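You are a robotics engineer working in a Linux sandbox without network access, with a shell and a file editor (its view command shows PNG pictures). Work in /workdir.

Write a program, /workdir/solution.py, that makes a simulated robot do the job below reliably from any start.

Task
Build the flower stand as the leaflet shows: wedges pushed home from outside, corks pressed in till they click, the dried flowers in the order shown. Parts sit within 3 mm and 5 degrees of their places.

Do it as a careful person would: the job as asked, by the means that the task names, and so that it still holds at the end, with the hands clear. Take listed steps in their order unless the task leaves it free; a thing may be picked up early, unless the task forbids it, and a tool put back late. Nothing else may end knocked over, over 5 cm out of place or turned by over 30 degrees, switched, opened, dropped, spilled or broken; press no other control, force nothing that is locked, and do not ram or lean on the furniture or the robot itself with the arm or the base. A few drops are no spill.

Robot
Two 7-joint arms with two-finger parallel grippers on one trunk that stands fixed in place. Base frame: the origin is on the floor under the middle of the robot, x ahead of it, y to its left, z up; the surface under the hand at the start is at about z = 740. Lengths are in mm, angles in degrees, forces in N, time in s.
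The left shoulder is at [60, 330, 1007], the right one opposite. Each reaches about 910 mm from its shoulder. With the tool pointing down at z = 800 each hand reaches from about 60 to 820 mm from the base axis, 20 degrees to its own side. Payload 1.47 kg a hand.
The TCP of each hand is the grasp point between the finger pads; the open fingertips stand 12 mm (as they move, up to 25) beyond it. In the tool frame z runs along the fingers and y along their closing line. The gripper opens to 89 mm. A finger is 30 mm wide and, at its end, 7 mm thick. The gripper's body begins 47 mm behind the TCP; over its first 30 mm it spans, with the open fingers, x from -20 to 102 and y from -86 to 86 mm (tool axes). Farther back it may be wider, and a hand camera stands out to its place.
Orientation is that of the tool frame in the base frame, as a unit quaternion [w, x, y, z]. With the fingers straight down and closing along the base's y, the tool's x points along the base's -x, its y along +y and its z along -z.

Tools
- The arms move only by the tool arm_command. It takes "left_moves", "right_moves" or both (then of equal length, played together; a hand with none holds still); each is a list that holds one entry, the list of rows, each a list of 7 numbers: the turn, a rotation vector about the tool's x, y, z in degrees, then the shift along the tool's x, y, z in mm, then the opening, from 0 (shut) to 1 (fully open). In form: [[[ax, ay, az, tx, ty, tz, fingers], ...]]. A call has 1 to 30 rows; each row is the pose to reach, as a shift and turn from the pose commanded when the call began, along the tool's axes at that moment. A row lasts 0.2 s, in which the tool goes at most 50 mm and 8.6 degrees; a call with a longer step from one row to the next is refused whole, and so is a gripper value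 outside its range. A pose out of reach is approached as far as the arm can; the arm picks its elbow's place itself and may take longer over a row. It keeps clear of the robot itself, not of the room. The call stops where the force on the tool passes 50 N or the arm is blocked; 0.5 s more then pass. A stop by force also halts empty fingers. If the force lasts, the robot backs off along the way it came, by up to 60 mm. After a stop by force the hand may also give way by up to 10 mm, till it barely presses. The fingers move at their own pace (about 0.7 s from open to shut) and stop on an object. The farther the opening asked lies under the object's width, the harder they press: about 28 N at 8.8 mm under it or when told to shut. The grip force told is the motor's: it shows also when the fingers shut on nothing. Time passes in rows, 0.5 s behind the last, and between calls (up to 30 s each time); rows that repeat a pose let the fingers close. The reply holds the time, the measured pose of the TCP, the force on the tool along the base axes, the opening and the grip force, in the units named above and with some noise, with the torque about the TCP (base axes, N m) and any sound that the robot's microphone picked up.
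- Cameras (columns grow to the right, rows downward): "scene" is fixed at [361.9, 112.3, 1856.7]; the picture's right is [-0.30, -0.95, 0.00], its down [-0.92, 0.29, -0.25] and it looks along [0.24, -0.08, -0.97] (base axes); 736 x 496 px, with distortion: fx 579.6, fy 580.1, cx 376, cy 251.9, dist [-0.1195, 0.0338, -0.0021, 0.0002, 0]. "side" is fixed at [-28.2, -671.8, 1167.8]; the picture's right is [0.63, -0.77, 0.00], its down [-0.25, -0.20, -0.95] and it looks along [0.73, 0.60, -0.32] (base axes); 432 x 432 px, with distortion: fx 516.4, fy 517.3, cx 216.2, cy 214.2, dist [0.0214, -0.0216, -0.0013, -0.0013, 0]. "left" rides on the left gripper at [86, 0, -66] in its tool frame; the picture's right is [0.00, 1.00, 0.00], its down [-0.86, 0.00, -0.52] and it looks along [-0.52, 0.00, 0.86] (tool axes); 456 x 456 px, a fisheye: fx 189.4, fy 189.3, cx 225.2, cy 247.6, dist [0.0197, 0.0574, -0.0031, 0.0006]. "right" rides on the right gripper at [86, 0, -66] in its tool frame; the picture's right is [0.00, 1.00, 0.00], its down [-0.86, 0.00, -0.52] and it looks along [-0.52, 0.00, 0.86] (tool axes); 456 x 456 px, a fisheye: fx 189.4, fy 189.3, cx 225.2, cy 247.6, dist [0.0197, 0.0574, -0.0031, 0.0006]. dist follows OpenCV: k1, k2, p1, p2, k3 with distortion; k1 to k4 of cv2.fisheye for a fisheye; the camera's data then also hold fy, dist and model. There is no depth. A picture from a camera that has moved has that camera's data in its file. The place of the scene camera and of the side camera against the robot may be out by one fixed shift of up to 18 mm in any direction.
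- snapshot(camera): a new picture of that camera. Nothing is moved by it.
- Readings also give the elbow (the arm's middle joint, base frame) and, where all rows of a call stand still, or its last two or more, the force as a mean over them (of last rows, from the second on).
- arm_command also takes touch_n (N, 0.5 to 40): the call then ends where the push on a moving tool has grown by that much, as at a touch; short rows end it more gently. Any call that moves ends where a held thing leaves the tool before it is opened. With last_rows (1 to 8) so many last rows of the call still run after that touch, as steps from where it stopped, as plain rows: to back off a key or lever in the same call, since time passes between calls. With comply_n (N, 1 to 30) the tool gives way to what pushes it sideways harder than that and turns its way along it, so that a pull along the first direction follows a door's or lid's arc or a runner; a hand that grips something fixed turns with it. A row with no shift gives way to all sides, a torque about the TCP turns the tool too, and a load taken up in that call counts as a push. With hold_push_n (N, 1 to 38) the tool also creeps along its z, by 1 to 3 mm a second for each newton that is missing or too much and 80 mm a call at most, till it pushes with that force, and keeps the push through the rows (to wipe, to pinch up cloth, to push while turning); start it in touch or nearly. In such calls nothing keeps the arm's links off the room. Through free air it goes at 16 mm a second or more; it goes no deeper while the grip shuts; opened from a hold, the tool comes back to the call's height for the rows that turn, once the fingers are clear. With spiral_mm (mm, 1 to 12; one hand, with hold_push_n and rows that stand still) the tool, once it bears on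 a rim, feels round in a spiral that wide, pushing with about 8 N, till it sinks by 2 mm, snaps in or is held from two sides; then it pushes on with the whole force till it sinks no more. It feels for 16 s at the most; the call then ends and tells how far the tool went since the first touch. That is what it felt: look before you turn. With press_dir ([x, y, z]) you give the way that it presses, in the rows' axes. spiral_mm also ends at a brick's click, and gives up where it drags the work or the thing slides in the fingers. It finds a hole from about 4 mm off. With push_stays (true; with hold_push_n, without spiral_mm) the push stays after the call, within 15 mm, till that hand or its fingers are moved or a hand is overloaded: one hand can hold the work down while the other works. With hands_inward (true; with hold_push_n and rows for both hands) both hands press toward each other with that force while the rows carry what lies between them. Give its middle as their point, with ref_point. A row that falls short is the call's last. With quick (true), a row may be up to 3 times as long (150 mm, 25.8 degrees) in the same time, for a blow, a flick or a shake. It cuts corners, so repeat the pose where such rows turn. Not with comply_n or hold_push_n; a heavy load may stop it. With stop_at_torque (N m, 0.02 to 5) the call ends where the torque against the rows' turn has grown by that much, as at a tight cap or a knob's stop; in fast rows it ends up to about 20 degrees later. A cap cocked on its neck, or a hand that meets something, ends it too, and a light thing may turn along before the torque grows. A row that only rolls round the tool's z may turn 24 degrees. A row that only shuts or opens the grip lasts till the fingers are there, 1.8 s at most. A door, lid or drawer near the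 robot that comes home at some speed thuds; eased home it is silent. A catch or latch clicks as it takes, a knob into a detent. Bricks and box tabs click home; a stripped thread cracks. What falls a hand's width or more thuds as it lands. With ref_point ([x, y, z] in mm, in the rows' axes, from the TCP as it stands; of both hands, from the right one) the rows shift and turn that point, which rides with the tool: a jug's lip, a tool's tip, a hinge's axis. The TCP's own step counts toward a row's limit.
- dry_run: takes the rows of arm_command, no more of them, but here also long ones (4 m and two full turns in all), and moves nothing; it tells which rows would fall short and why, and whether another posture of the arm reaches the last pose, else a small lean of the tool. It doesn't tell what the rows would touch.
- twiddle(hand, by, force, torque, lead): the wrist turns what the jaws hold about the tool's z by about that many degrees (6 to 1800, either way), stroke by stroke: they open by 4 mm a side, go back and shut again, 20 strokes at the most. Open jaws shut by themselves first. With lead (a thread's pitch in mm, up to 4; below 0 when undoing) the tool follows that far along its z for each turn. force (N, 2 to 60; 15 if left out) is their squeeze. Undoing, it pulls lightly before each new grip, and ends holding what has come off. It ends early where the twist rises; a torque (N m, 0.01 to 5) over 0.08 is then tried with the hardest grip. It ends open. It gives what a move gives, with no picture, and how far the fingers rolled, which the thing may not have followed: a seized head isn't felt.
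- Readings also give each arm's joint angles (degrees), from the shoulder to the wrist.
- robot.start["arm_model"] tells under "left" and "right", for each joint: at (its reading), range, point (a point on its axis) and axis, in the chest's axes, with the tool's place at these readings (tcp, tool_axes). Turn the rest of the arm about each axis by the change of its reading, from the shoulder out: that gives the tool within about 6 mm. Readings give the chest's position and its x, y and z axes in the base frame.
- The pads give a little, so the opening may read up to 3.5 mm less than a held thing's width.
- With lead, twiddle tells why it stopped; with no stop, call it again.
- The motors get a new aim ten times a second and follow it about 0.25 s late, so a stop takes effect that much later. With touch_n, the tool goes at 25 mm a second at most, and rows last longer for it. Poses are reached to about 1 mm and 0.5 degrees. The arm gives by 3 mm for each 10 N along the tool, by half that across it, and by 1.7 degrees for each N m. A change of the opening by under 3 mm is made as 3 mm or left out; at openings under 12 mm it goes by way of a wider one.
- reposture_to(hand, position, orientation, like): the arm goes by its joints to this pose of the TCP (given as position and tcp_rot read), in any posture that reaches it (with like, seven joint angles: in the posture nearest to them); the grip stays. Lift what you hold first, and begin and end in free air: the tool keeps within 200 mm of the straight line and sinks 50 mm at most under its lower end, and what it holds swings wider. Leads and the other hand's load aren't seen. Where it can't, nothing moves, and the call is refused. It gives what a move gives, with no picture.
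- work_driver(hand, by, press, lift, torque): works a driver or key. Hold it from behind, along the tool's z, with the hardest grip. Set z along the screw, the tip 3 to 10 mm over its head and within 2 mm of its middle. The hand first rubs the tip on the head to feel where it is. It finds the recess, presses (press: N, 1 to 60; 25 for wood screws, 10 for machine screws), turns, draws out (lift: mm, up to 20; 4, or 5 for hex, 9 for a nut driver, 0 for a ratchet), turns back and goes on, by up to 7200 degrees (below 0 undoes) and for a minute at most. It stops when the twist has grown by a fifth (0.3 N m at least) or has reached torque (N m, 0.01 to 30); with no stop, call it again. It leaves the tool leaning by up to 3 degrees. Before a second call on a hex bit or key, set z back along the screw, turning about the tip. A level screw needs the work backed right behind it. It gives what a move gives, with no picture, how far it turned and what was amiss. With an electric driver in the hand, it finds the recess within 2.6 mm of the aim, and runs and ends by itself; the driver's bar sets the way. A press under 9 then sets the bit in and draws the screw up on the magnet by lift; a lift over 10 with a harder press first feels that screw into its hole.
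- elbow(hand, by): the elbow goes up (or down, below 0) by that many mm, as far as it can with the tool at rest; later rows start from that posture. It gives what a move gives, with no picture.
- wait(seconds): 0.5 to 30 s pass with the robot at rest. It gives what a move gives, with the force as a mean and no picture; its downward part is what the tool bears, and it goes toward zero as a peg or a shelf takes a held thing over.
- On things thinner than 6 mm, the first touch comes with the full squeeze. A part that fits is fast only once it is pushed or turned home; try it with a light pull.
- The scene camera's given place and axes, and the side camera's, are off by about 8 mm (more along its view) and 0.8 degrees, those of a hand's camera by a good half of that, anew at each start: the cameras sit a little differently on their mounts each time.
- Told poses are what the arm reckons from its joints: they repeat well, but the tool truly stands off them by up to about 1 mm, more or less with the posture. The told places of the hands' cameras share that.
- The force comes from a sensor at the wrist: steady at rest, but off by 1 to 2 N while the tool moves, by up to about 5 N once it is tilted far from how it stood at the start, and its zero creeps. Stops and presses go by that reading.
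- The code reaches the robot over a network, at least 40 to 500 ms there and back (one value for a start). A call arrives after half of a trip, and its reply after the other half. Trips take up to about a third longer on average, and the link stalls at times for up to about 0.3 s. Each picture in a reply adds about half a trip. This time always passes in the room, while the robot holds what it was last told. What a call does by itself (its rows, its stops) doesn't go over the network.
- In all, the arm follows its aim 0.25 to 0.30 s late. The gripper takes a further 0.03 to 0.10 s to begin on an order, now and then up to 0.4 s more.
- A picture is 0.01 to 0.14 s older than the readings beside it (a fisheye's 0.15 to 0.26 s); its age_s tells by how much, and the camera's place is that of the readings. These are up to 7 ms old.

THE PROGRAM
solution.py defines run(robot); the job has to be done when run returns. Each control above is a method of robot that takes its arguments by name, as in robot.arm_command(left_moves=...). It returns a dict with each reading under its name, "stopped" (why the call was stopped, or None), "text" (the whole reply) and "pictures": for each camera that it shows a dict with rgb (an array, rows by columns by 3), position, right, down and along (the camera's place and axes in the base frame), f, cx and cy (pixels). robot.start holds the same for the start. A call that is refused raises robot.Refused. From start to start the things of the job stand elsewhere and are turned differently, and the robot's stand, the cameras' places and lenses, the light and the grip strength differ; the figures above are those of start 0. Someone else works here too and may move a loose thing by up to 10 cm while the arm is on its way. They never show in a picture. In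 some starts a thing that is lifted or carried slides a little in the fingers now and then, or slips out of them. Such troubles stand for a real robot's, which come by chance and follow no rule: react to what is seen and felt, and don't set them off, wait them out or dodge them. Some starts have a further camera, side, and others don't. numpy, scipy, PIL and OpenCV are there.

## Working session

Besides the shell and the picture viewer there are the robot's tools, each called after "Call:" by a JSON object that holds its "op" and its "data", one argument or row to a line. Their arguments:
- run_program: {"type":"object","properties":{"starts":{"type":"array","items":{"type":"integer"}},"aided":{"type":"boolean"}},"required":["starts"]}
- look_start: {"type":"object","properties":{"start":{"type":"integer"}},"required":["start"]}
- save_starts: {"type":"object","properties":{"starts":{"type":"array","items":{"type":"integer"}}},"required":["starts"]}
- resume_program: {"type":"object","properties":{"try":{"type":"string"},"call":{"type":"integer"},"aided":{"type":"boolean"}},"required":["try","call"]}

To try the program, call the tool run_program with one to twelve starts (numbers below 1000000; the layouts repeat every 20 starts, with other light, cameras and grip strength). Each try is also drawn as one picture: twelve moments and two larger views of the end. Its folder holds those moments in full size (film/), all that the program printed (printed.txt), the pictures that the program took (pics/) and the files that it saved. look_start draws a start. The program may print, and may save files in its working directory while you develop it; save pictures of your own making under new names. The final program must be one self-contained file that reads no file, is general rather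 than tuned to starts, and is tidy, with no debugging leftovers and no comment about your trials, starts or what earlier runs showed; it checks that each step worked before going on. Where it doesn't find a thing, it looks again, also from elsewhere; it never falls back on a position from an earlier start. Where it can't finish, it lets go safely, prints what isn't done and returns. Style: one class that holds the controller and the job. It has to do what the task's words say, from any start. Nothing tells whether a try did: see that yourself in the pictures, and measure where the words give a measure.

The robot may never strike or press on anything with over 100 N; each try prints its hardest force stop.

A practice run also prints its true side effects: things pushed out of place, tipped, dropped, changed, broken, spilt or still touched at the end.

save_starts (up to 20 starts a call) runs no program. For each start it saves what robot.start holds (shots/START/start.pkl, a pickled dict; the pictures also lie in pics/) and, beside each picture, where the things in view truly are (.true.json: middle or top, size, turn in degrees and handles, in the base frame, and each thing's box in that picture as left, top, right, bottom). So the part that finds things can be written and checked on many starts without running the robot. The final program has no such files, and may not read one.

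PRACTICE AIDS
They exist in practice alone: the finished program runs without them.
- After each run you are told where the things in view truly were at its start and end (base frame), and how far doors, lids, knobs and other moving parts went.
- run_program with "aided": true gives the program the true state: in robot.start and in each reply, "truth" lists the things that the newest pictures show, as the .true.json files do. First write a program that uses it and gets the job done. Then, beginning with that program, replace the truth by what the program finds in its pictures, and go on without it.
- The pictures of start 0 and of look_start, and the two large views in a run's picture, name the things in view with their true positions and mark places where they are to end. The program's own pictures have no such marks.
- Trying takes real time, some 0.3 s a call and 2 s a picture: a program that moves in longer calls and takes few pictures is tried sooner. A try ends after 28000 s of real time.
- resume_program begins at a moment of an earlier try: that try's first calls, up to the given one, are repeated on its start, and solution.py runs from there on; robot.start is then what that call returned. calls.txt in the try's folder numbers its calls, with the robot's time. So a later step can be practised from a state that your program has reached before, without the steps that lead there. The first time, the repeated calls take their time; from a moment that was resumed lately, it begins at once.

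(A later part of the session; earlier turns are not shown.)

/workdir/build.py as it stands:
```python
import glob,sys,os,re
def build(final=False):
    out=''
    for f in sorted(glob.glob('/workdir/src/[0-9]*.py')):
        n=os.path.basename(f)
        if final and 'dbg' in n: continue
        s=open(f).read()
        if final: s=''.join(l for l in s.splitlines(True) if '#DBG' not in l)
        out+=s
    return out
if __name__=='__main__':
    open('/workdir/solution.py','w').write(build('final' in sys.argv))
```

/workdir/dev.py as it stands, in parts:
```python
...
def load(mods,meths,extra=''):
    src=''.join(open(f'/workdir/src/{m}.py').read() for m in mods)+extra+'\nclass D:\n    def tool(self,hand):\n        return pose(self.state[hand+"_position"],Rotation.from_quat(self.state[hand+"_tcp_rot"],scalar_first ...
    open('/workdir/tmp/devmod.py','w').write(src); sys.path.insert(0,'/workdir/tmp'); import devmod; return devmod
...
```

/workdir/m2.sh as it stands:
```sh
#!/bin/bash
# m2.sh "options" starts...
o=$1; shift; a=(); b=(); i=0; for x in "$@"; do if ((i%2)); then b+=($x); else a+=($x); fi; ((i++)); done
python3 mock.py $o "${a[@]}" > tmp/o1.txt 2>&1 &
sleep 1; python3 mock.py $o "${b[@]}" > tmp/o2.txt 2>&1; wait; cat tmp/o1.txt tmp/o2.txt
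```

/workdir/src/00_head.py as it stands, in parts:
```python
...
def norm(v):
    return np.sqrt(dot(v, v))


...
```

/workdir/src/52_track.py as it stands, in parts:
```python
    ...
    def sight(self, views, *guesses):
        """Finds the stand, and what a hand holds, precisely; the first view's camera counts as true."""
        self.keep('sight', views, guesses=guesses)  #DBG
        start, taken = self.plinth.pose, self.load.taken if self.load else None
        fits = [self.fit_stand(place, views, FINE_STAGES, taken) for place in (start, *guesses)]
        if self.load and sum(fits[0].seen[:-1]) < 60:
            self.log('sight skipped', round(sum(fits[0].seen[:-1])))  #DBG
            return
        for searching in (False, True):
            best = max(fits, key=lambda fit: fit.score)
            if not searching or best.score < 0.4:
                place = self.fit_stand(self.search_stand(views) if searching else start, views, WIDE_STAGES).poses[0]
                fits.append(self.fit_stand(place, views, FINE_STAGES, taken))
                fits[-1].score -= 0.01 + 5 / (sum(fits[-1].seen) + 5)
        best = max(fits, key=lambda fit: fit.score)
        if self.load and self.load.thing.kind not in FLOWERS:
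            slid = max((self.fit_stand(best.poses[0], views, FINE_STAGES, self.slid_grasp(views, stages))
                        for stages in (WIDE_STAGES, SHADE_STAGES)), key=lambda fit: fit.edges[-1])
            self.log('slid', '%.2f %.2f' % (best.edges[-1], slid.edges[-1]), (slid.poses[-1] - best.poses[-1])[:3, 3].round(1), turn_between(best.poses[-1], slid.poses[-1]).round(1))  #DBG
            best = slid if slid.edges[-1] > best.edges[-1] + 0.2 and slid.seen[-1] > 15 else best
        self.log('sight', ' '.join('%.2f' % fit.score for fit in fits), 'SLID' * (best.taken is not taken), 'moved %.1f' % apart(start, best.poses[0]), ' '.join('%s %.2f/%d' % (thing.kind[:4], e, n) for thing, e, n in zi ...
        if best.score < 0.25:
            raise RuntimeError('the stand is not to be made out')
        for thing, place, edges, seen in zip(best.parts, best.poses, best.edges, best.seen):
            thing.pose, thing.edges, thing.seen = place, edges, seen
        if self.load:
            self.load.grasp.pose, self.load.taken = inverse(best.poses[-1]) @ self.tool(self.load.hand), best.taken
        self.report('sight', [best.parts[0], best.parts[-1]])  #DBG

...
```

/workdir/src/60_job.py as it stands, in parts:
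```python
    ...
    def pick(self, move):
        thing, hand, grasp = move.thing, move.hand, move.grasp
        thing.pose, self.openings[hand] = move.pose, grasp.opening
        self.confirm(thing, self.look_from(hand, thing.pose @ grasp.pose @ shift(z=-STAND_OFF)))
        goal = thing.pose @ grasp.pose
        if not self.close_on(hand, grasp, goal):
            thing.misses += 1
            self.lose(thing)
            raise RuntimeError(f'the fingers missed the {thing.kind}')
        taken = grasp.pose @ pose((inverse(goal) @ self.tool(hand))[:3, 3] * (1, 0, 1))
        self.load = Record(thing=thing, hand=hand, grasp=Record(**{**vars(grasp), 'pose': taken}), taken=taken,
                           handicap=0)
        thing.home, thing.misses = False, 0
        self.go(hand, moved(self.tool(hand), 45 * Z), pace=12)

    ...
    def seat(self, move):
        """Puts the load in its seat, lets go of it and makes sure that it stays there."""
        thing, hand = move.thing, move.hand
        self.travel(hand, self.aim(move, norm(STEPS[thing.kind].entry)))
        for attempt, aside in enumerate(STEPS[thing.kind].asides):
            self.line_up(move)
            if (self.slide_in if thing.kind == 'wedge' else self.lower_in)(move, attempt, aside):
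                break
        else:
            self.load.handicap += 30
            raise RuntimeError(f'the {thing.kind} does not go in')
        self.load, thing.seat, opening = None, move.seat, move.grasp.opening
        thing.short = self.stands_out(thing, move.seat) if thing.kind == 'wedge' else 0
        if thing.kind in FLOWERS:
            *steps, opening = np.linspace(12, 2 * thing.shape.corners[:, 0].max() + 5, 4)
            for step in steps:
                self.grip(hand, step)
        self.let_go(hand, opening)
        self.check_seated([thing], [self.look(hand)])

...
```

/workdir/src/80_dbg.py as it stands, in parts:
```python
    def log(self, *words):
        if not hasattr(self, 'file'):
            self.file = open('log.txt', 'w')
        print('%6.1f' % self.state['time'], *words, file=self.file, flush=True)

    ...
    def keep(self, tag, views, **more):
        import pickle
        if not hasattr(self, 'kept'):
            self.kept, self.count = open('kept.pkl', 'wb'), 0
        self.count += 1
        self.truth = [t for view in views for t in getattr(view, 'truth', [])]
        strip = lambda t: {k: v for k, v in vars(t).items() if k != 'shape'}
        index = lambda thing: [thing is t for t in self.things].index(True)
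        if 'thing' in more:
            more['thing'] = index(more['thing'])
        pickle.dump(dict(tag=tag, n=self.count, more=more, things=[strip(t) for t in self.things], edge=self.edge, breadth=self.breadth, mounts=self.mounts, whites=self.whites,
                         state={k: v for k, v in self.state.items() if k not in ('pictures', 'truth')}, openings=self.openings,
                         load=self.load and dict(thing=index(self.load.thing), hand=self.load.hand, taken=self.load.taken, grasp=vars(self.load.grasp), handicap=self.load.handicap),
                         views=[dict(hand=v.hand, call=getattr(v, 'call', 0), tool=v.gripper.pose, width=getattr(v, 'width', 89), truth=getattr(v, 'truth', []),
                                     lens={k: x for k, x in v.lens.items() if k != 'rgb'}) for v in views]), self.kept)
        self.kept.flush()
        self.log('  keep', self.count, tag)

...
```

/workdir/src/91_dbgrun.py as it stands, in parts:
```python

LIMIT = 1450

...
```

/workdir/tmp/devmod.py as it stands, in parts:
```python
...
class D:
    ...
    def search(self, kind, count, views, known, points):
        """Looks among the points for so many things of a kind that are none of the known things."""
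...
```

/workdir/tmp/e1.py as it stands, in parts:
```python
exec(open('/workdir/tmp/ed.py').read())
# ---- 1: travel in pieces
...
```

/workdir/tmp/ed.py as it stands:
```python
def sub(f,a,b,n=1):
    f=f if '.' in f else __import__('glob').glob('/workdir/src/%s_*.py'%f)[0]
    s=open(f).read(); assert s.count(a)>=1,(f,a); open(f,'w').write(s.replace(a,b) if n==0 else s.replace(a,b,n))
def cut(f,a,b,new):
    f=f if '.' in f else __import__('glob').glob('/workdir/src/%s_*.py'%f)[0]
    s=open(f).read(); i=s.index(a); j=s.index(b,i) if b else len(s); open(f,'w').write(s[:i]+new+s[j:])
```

```bash
cd /workdir; cat > tmp/sl2.py <<'EOF'
import re,glob,numpy as np,collections
D=collections.defaultdict(list)
for f in sorted(glob.glob('runs/009_start*/log.txt')+glob.glob('runs/008_start*/log.txt')):
    L=open(f).read().splitlines()
    for i,l in enumerate(L):
        m=re.match(r'\s*([\d.]+) slid ([\d.]+) ([\d.]+) \[(.*?)\] \[(.*?)\]',l)
        if m:
            k=next((x for x in L[i+1:i+4] if '  sight plinth' in x),None)
            if not k: continue
            kind=re.search(r'\| ([a-z ]+) \(',k)[1]; e=re.findall(r'ERR\[(.*?)\]',k)
            off=np.array(m[4].split(),float); rot=np.array(m[5].split(),float)
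            D[kind].append((float(m[3])-float(m[2]),np.linalg.norm(off),np.linalg.norm(rot),f[5:16],m[1],m[2],m[3],off,e))
for k,v in D.items():
    g=np.array([x[0] for x in v]); print(k,len(v),'gain pct',np.percentile(g,[10,50,90]).round(2))
    for x in v:
        if 0.06<x[0] and (x[1]>1.5 or x[2]>3): print('    %.2f off %.1f rot %.1f'%x[:3],*x[3:])
EOF
python3 tmp/sl2.py | cut -c1-190
```

```text
post 80 gain pct [-0.28  0.01  0.06]
    0.07 off 1.7 rot 0.2 008_start12 114.6 0.55 0.62 [0.9 0.3 1.4] ['-0.7 0.1 -0.1 y0 t0', '-0.3 -0.5 -0.4 y-0 t1']
    0.15 off 4.3 rot 3.9 009_start21 99.8 0.59 0.74 [-4.2  0.6 -0.7] ['0.1 1.0 0.3 y-0 t0', '1.8 0.4 0.3 y-0 t-3']
    0.39 off 11.5 rot 7.4 009_start21 123.2 0.27 0.66 [-11.2   2.1   1.2] ['0.6 0.6 0.2 y-0 t0', '1.1 0.8 -0.2 y-0 t-1']
    0.28 off 8.1 rot 5.5 009_start21 147.9 0.45 0.73 [-8.   1.3  0.1] ['0.1 0.6 -0.1 y0 t0', '0.4 1.2 0.3 y-0 t-1']
    0.33 off 7.2 rot 3.9 009_start34 186.5 0.30 0.63 [-0.2 -7.2  0.2] ['-1.5 -1.7 -0.1 y-0 t0', '-1.3 -1.6 -0.4 y-1 t-1']
    0.06 off 1.9 rot 0.2 009_start44 140.6 0.50 0.56 [-0.8 -0.4  1.7] ['-1.0 -0.3 0.5 y0 t0', '-0.5 0.3 -1.0 y0 t0']
    0.08 off 1.9 rot 0.7 009_start44 145.8 0.50 0.58 [-1.1 -0.4  1.5] ['-0.6 -0.1 0.5 y0 t0', '-0.4 0.3 -0.9 y0 t0']
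dark rail 36 gain pct [0.   0.01 0.09]
    0.36 off 2.2 rot 5.8 008_start26 129.8 0.25 0.61 [ 0.1 -2.   1. ] ['-0.5 -1.4 0.0 y0 t0', '-0.0 -1.5 1.1 y-0 t-0']
    0.39 off 1.4 rot 7.6 008_start32 334.6 0.22 0.61 [-0.5 -0.4  1.2] ['-0.4 -0.5 0.0 y-0 t0', '-0.3 -0.1 0.4 y-0 t0']
    0.40 off 4.9 rot 1.5 009_start42 148.0 0.29 0.69 [-0.4 -0.6 -4.8] ['0.3 -0.3 0.0 y0 t0', '0.4 -0.1 0.5 y0 t-0']
    0.10 off 1.7 rot 1.8 009_start50 145.1 0.52 0.62 [ 0.2 -0.7  1.5] ['-0.8 -0.5 -0.0 y0 t0', '-0.8 -0.1 -1.0 y-0 t-2']
pale rail 32 gain pct [-0.01  0.01  0.43]
    0.47 off 1.8 rot 8.8 008_start24 245.0 0.24 0.71 [-0.4 -0.1  1.8] ['-0.7 0.2 0.0 y0 t0', '0.8 -0.8 1.4 y0 t1']
    0.47 off 0.4 rot 7.7 008_start24 270.8 0.23 0.70 [ 0.3 -0.3 -0. ] ['-0.6 0.4 0.0 y0 t0', '0.1 0.3 1.7 y0 t-1']
    0.50 off 1.3 rot 8.8 008_start31 159.3 0.23 0.73 [-0.1  0.3  1.3] ['-0.3 -1.6 0.0 y0 t0', '0.2 -1.2 1.1 y0 t0']
    0.52 off 2.6 rot 8.4 008_start33 184.1 0.11 0.63 [ 0.6 -0.7  2.4] ['0.6 0.5 -0.0 y-4 t0', '-0.4 -0.2 0.4 y-0 t-1']
wedge 91 gain pct [-0.01  0.04  0.13]
    0.28 off 2.0 rot 2.3 008_start22 244.5 0.13 0.41 [ 0. -0.  2.] ['0.4 0.6 -0.0 y1 t0', '0.7 0.5 2.1 y-0 t1']
    0.12 off 1.9 rot 0.7 008_start24 338.5 0.14 0.26 [ 0.7 -1.1  1.4] ['0.2 -0.4 0.1 y-0 t0', '0.4 -0.7 1.9 y0 t1']
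    0.11 off 5.6 rot 6.2 008_start25 591.9 0.12 0.23 [-0.4  1.3 -5.4] ['0.4 2.5 0.8 y0 t0', '-0.5 2.0 -0.4 y0 t0']
    0.19 off 1.6 rot 1.0 008_start30 253.0 0.22 0.41 [ 0.6 -0.9  1.2] ['-1.7 -0.5 0.1 y0 t0', '0.2 -0.1 1.1 y-0 t-0']
    0.08 off 1.6 rot 0.8 008_start31 271.7 0.04 0.12 [ 0.5 -0.9  1.2] ['-0.1 0.2 0.2 y-0 t0', '-1.1 1.7 1.6 y-0 t-1']
    0.10 off 0.3 rot 3.1 008_start37 298.4 0.04 0.14 [ 0.  -0.   0.3] ['-0.7 0.7 0.0 y0 t0', '-0.4 0.9 0.8 y0 t0']
    0.09 off 2.7 rot 0.1 009_start23 500.2 0.04 0.13 [ 0.3  1.4 -2.3] ['3.2 -10.3 0.7 y0 t0', '0.1 1.5 3.9 y0 t-6']
    0.08 off 2.9 rot 2.8 009_start23 502.0 0.59 0.67 [ 0.1  0.  -2.9] ['3.0 -8.9 0.4 y0 t0', '0.6 1.0 4.3 y-0 t-5']
    0.13 off 2.7 rot 1.2 009_start23 505.6 0.00 0.13 [ 0.2  1.4 -2.3] ['5.5 -14.2 0.6 y0 t0', '-0.2 0.6 3.9 y-1 t-5']
    0.10 off 2.3 rot 9.7 009_start29 312.4 0.15 0.25 [ 1.  -2.  -0.7] ['-1.3 1.5 0.2 y1 t0', '0.3 0.3 0.3 y0 t-1']
    0.16 off 1.1 rot 4.3 009_start29 607.5 0.22 0.38 [-0.4  0.7 -0.8] ['0.4 0.7 0.0 y0 t0', '-0.9 0.7 0.7 y0 t0']
    0.07 off 3.0 rot 0.4 009_start42 293.7 0.09 0.16 [ 0.5 -2.   2.2] ['-0.2 -0.5 0.1 y0 t0', '-0.1 0.8 0.3 y-1 t0']
    0.13 off 1.9 rot 9.1 009_start44 360.1 0.55 0.68 [-1.   1.4  0.8] ['-1.7 -0.8 0.4 y-0 t0', '-0.0 -1.4 0.1 y0 t0']
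    0.21 off 5.5 rot 7.4 009_start44 363.5 0.26 0.47 [ 2.1 -3.3  3.8] ['-1.4 -1.3 0.5 y-0 t0', '1.5 -3.3 4.5 y0 t7']
    0.41 off 0.6 rot 3.1 009_start50 285.0 0.05 0.46 [-0.   0.1  0.6] ['0.5 -1.7 0.3 y-0 t0', '0.5 -0.7 0.0 y-0 t0']
    0.27 off 0.2 rot 5.0 009_start50 286.2 0.19 0.46 [ 0.  -0.1 -0.2] ['0.0 -1.3 0.2 y0 t0', '0.3 -1.0 0.2 y0 t0']
    0.29 off 0.2 rot 4.4 009_start50 289.4 0.19 0.48 [ 0.1 -0.2 -0.1] ['0.0 -1.6 0.3 y-0 t0', '0.6 -1.0 0.0 y0 t-0']
    0.10 off 1.5 rot 3.2 009_start51 274.1 0.21 0.31 [ 0.1 -0.1  1.5] ['0.2 -0.9 0.1 y-1 t0', '-0.3 -0.0 -0.9 y0 t-1']
    0.30 off 1.5 rot 3.1 009_start51 277.4 0.02 0.32 [ 0.4 -0.5  1.4] ['0.1 -0.2 0.0 y-0 t0', '-0.3 0.5 -1.1 y0 t-1']
tube 84 gain pct [0.01 0.06 0.2 ]
    0.26 off 2.1 rot 1.6 008_start12 378.8 0.20 0.46 [ 0.2 -2.1  0. ] ['-0.0 1.4 0.0 y-0 t0', '-0.6 -1.0 -1.9 y0 t2']
    0.14 off 4.9 rot 1.9 008_start12 405.7 0.25 0.39 [-0.3  4.4 -2.1] ['-0.2 1.2 0.1 y-0 t0', '-0.2 3.0 -1.9 y0 t2']
    0.24 off 2.1 rot 1.7 008_start12 634.3 0.17 0.41 [ 0.1  2.1 -0.2] ['-1.5 -1.3 0.3 y-0 t0', '-1.8 -0.2 0.3 y0 t1']
    0.09 off 2.8 rot 1.4 008_start22 331.5 0.20 0.29 [-2.8  0.5 -0.1] ['0.8 -0.4 0.2 y0 t0', '-2.0 -0.2 -0.3 y0 t1']
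    0.15 off 11.0 rot 7.1 008_start22 357.7 0.29 0.44 [-5.8  9.3  0.5] ['0.4 -0.2 0.3 y0 t0', '-2.8 4.8 0.4 y0 t6']
    0.06 off 1.6 rot 0.6 008_start22 363.1 0.58 0.64 [-0.5  1.1 -1.1] ['0.3 0.1 0.2 y0 t0', '-2.8 4.9 -0.4 y0 t-7']
    0.15 off 7.7 rot 4.0 008_start24 570.4 0.35 0.50 [ 5.7  4.5 -2.5] ['-0.1 0.4 0.1 y-0 t0', '3.7 2.7 -2.8 y0 t4']
    0.22 off 20.0 rot 13.2 008_start26 534.9 0.05 0.27 [  1.9 -19.9   1. ] ['0.5 -1.1 0.3 y0 t0', '0.9 -10.5 -0.3 y0 t12']
    0.10 off 10.3 rot 6.6 008_start26 536.5 0.09 0.19 [  1.1 -10.2   0.2] ['0.7 -2.0 0.4 y0 t0', '1.0 -10.1 -2.5 y0 t-12']
    0.08 off 6.9 rot 4.3 008_start26 563.1 0.12 0.20 [ 1.  -6.8  0.2] ['0.6 -0.6 0.3 y0 t0', '2.0 -12.6 -4.1 y0 t-17']
    0.20 off 4.4 rot 2.7 008_start26 564.3 0.12 0.32 [ 0.7 -4.3  0.1] ['0.6 -0.6 0.4 y0 t0', '2.6 -14.5 -3.8 y0 t-14']
    0.20 off 9.1 rot 5.2 008_start28 481.8 0.24 0.44 [-6.8 -5.3 -2.9] ['-0.3 -0.3 0.0 y1 t0', '-3.7 -3.4 -3.0 y0 t4']
    0.22 off 6.1 rot 2.4 008_start28 483.6 0.32 0.54 [-5.  -3.2 -1.3] ['-0.4 0.0 0.1 y1 t0', '-6.2 -5.0 -5.0 y0 t-3']
    0.18 off 12.6 rot 8.2 008_start31 454.0 0.09 0.27 [  3.  -12.2  -0.6] ['0.3 0.5 0.0 y-0 t0', '1.8 -5.8 -1.4 y0 t7']
    0.14 off 6.0 rot 3.1 008_start31 458.5 0.28 0.42 [ 0.3 -5.9 -1. ] ['0.7 1.0 0.4 y-0 t0', '1.4 -8.9 -3.4 y0 t-5']
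    0.11 off 3.0 rot 1.5 008_start31 480.8 0.42 0.53 [ 0.9 -2.7 -0.8] ['-0.6 -0.4 -0.5 y-0 t0', '2.0 -9.8 -4.0 y0 t-11']
    0.39 off 11.6 rot 6.0 008_start32 820.0 0.33 0.72 [ 9.3 -6.5 -2.4] ['-0.0 1.7 0.1 y0 t0', '4.2 -2.7 -0.6 y0 t2']
    0.11 off 16.6 rot 11.8 008_start32 880.2 0.31 0.42 [  2.8 -15.7  -4.6] ['0.3 1.1 0.4 y0 t0', '-0.2 -1.9 0.2 y0 t-1']
    0.10 off 6.3 rot 4.5 008_start32 884.5 0.31 0.41 [ 0.3 -4.5 -4.4] ['0.4 1.3 0.3 y-0 t0', '-0.8 -1.9 -0.2 y0 t-1']
    0.11 off 4.2 rot 2.2 008_start39 577.9 0.30 0.41 [-0.8 -4.1 -0.1] ['0.4 0.2 0.3 y0 t0', '1.6 0.2 0.2 y0 t-1']
    0.25 off 20.8 rot 14.2 008_start39 599.7 0.01 0.26 [ -2.4 -20.6   0.7] ['0.0 -1.6 0.1 y0 t0', '-1.0 -12.4 -0.6 y0 t14']
    0.08 off 4.1 rot 2.3 008_start39 601.5 0.24 0.32 [0.6 4.  0.4] ['0.9 -0.7 0.1 y0 t0', '-0.2 -11.2 -3.9 y0 t-14']
    0.16 off 7.8 rot 4.4 008_start39 606.0 0.13 0.29 [1.1 7.7 0.5] ['1.1 -0.1 0.2 y0 t0', '0.1 -8.1 -3.0 y0 t-9']
    0.16 off 3.2 rot 1.6 009_start21 644.8 0.33 0.49 [-1.8  2.6  0.6] ['-1.3 1.2 0.0 y0 t0', '-0.5 0.7 -0.6 y0 t0']
    0.10 off 4.0 rot 2.6 009_start21 668.6 0.35 0.45 [ 1.6 -3.6  0.9] ['-0.9 1.3 -0.1 y0 t0', '-0.2 1.2 -0.4 y0 t0']
    0.16 off 2.8 rot 0.4 009_start21 692.3 0.38 0.54 [-0.1 -2.4  1.4] ['-1.4 0.8 -0.0 y0 t0', '-0.8 3.0 -0.1 y0 t-0']
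    0.13 off 3.3 rot 1.5 009_start21 715.4 0.28 0.41 [ 2.3 -2.3  0.2] ['-1.1 0.9 0.1 y0 t0', '-1.2 1.1 0.0 y0 t-1']
    0.11 off 1.8 rot 1.7 009_start34 463.2 0.41 0.52 [ 1.4 -1.1  0.3] ['1.3 -1.6 0.4 y0 t0', '-1.6 0.6 0.5 y0 t0']
    0.26 off 3.0 rot 1.1 009_start36 487.6 0.21 0.47 [-2.   1.8 -1.4] ['-2.8 0.2 0.0 y1 t0', '-2.5 1.4 -1.9 y0 t-0']
    0.26 off 2.5 rot 2.2 009_start36 522.2 0.23 0.49 [-1.3  2.  -0.6] ['-1.3 0.4 0.1 y0 t0', '-0.9 1.9 -2.4 y0 t2']
    0.08 off 3.3 rot 0.3 009_start44 427.5 0.44 0.52 [0.3 0.  3.3] ['-0.8 -0.3 0.2 y-0 t0', '-0.7 -0.2 0.1 y0 t-1']
    0.17 off 2.4 rot 2.2 009_start50 483.6 0.27 0.44 [-0.8  1.6 -1.6] ['0.4 -0.8 0.1 y0 t0', '1.0 -0.1 0.0 y0 t-1']
    0.06 off 1.6 rot 0.1 009_start51 354.3 0.47 0.53 [-1.4  0.6 -0.4] ['1.4 -0.8 0.0 y-0 t0', '0.1 0.3 1.1 y0 t0']
cork 42 gain pct [0.01 0.04 0.1 ]
    0.11 off 2.8 rot 0.7 009_start21 904.5 0.35 0.46 [0.3 0.4 2.8] ['-0.3 -0.0 -0.0 y0 t0']
    0.07 off 2.2 rot 0.3 009_start34 547.7 0.44 0.51 [ 0.7 -1.   1.8] ['1.3 -0.9 0.2 y0 t0']
    0.07 off 2.0 rot 0.7 009_start34 587.6 0.43 0.50 [ 0.5 -0.8  1.8] ['0.2 -1.1 0.3 y0 t0']
    0.08 off 0.5 rot 3.5 009_start34 793.0 0.38 0.46 [-0.  -0.1  0.5] ['-1.6 0.6 0.1 y1 t0']
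    0.12 off 4.2 rot 3.7 009_start36 783.3 0.34 0.46 [-0.4  1.2  4. ] ['0.3 -0.4 0.3 y0 t0']
    0.14 off 4.9 rot 0.7 009_start42 473.3 0.37 0.51 [0.2 2.1 4.4] ['0.3 0.9 0.6 y0 t0']
    0.09 off 2.2 rot 2.9 009_start42 557.8 0.37 0.46 [0.3 1.7 1.4] ['0.4 -0.6 0.4 y0 t0']
    0.06 off 3.2 rot 2.5 009_start50 659.3 0.47 0.53 [-0.9  1.6  2.6] ['0.5 -0.8 0.6 y0 t0']
    0.09 off 0.8 rot 3.6 009_start51 496.4 0.37 0.46 [ 0.4 -0.7 -0. ] ['-0.1 -1.5 0.4 y-0 t0']
sign 17 gain pct [0.01 0.03 0.18]
    0.08 off 2.3 rot 3.7 009_start29 1344.2 0.64 0.72 [-1.9 -1.   0.7] ['0.3 0.7 -0.3 y1 t0', '-0.2 0.7 -1.2 y0 t1']
    0.19 off 4.1 rot 5.9 009_start36 990.3 0.42 0.61 [ 3.3  1.7 -1.7] ['-0.3 0.0 0.6 y0 t0', '-0.7 -0.3 1.4 y0 t0']
    0.47 off 2.3 rot 1.3 009_start36 998.2 0.18 0.65 [1.1 0.7 1.9] ['-0.2 0.3 0.8 y0 t0', '-0.8 -0.7 1.8 y0 t0']
globe amaranth 3 gain pct [0.   0.   0.02]
bunny tail 2 gain pct [0.   0.01 0.02]
```

```bash
cd /workdir; cat > tmp/e8.py <<'EOF'
exec(open('/workdir/tmp/ed.py').read())
sub('60',"                           handicap=0)","                           handicap=0, missed=False)")
sub('60',"""(move, attempt, aside):
                break
""","""(move, attempt, aside):
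                break
            self.load.missed = True
""")
sub('52',"            best = slid if slid.edges[-1] > best.edges[-1] + 0.2 and slid.seen[-1] > 15 else best\n","""            if slid.edges[-1] > best.edges[-1] + (0.1 if self.load.missed else 0.2) and slid.seen[-1] > 15:
                best = slid
""")
sub('80',"handicap=self.load.handicap)","handicap=self.load.handicap, missed=self.load.missed)")
sub('91',"LIMIT = 1450","LIMIT = 1750")
EOF
python3 tmp/e8.py; python3 build.py; timeout 500 ./m2.sh "trouble" 22 23 | cut -c1-700; cp -r src src_bak5; cat run2.sh; ls /workdir/pics | head -3
```

```text
The flower stand is built.
== 22: sim 1120s cpu 168 real 209 calls 445 missing [] parks 3
    114 fell short left [ 597. -136.  911.] [41. 65.  1. 28. -1. 87. 53.] | 250 slid wedge | 252 HIT load/pale rail [ 608. -190.  865.] | 255 HIT load/pale rail [ 608. -187.  864.] | 258 HIT load/pale rail [ 608. -190.  865.] | 408 slipped tube | 495 moved tube | 563 slid tube | 1073 slid sign
    408.4 the tube slipped out of the fingers | 496.0 the tube is not where it was
The flower stand is built.
== 23: sim 1104s cpu 126 real 170 calls 443 missing [] parks 3
    292 slid wedge | 843 fell short right [ 614. -403.  871.] [-23.  32.  20.  86. -12.  78. 165.] | 853 HIT gripper/parts tray [ 599. -405.  787.] | 957 slid billy button
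    
#!/bin/bash
# run2.sh script args... : split args over two processes
f=$1; shift; a=(); b=(); i=0; for x in "$@"; do if ((i%2)); then b+=($x); else a+=($x); fi; ((i++)); done
export OMP_NUM_THREADS=1 OPENBLAS_NUM_THREADS=1
python3 -c "import sys; sys.path.insert(0,'.'); exec(open('$f').read())" "${a[@]}" > tmp/o1.txt 2>&1 &
sleep 1; python3 -c "import sys; sys.path.insert(0,'.'); exec(open('$f').read())" "${b[@]}" > tmp/o2.txt 2>&1; wait; cat tmp/o1.txt tmp/o2.txt
```

```bash
cd /workdir; grep -B8 -A6 "HIT gripper/parts" tmp/mock23/log.txt | cut -c1-170
```

```text
 843.8    #332 r rows1 [ 601.3 -414.4  890.9] lean 14 J [-23  32  20  86 -12  78 165] F [0, 0, 0] T None w 38.0  
 846.5    #333 r repost [ 613.9 -403.1  895.5] lean 15 J [ 10  35 -22  81   8  81 160] F [0, 0, 0] T None w 38.0  
 848.0    #334 r rows3 [ 614.  -403.2  845.3] lean 15 J [ 10  38 -22  85   9  74 160] F [0, 0, 0] T None w 38.0  
 848.0    #335 look right
 848.0   keep 65 confirm
 848.0 confirm cork edges 0.80 fill 0.82 moved 0.3
 848.0   confirm cork (599.5 -404.7 758.5) y8 t0L ERR[0.0 0.0 -0.0 y0 t-0]
 851.7    #336 r rows12 touch_n=3 [ 598.7 -404.8  787.6] lean 15 J [ 10  40 -21  92  10  65 159] F [0, 0, 0] T None w 38.0  
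 851.7 MOCK HIT gripper/parts tray [ 599. -405.  787.]
 852.8    #337 r rows1 [ 598.6 -404.7  787.3] lean 15 J [ 10  40 -21  92  10  65 159] F [0, 0, 0] T None w 28.0  
 854.7    #338 r rows5 [ 598.7 -404.7  832.3] lean 15 J [ 11  36 -22  91   9  70 160] F [0, 0, 0] T None w 28.0  
 860.0    #339 l rows21 [ 260.   460.1 1080.2] lean 0 J [-13 -49 -12 136  -9  92  14] F [0, 0, 0] T None w 0.0  
 861.9    #340 r rows5 [ 598.5 -404.8  932.4] lean 15 J [ 11  30 -23  83   7  84 160] F [0, 0, 0] T None w 28.0  
 865.9    #341 r repost [ 592.5 -216.5  921. ] lean 10 J [17 21 -9 96 12 70 38] F [0, 0, 0] T None w 28.0  
 870.0    #342 r repost [516.2 -43.5 927.4] lean 15 J [ 23  13   4 110  17  55 -84] F [0, 0, 0] T None w 28.0  
```

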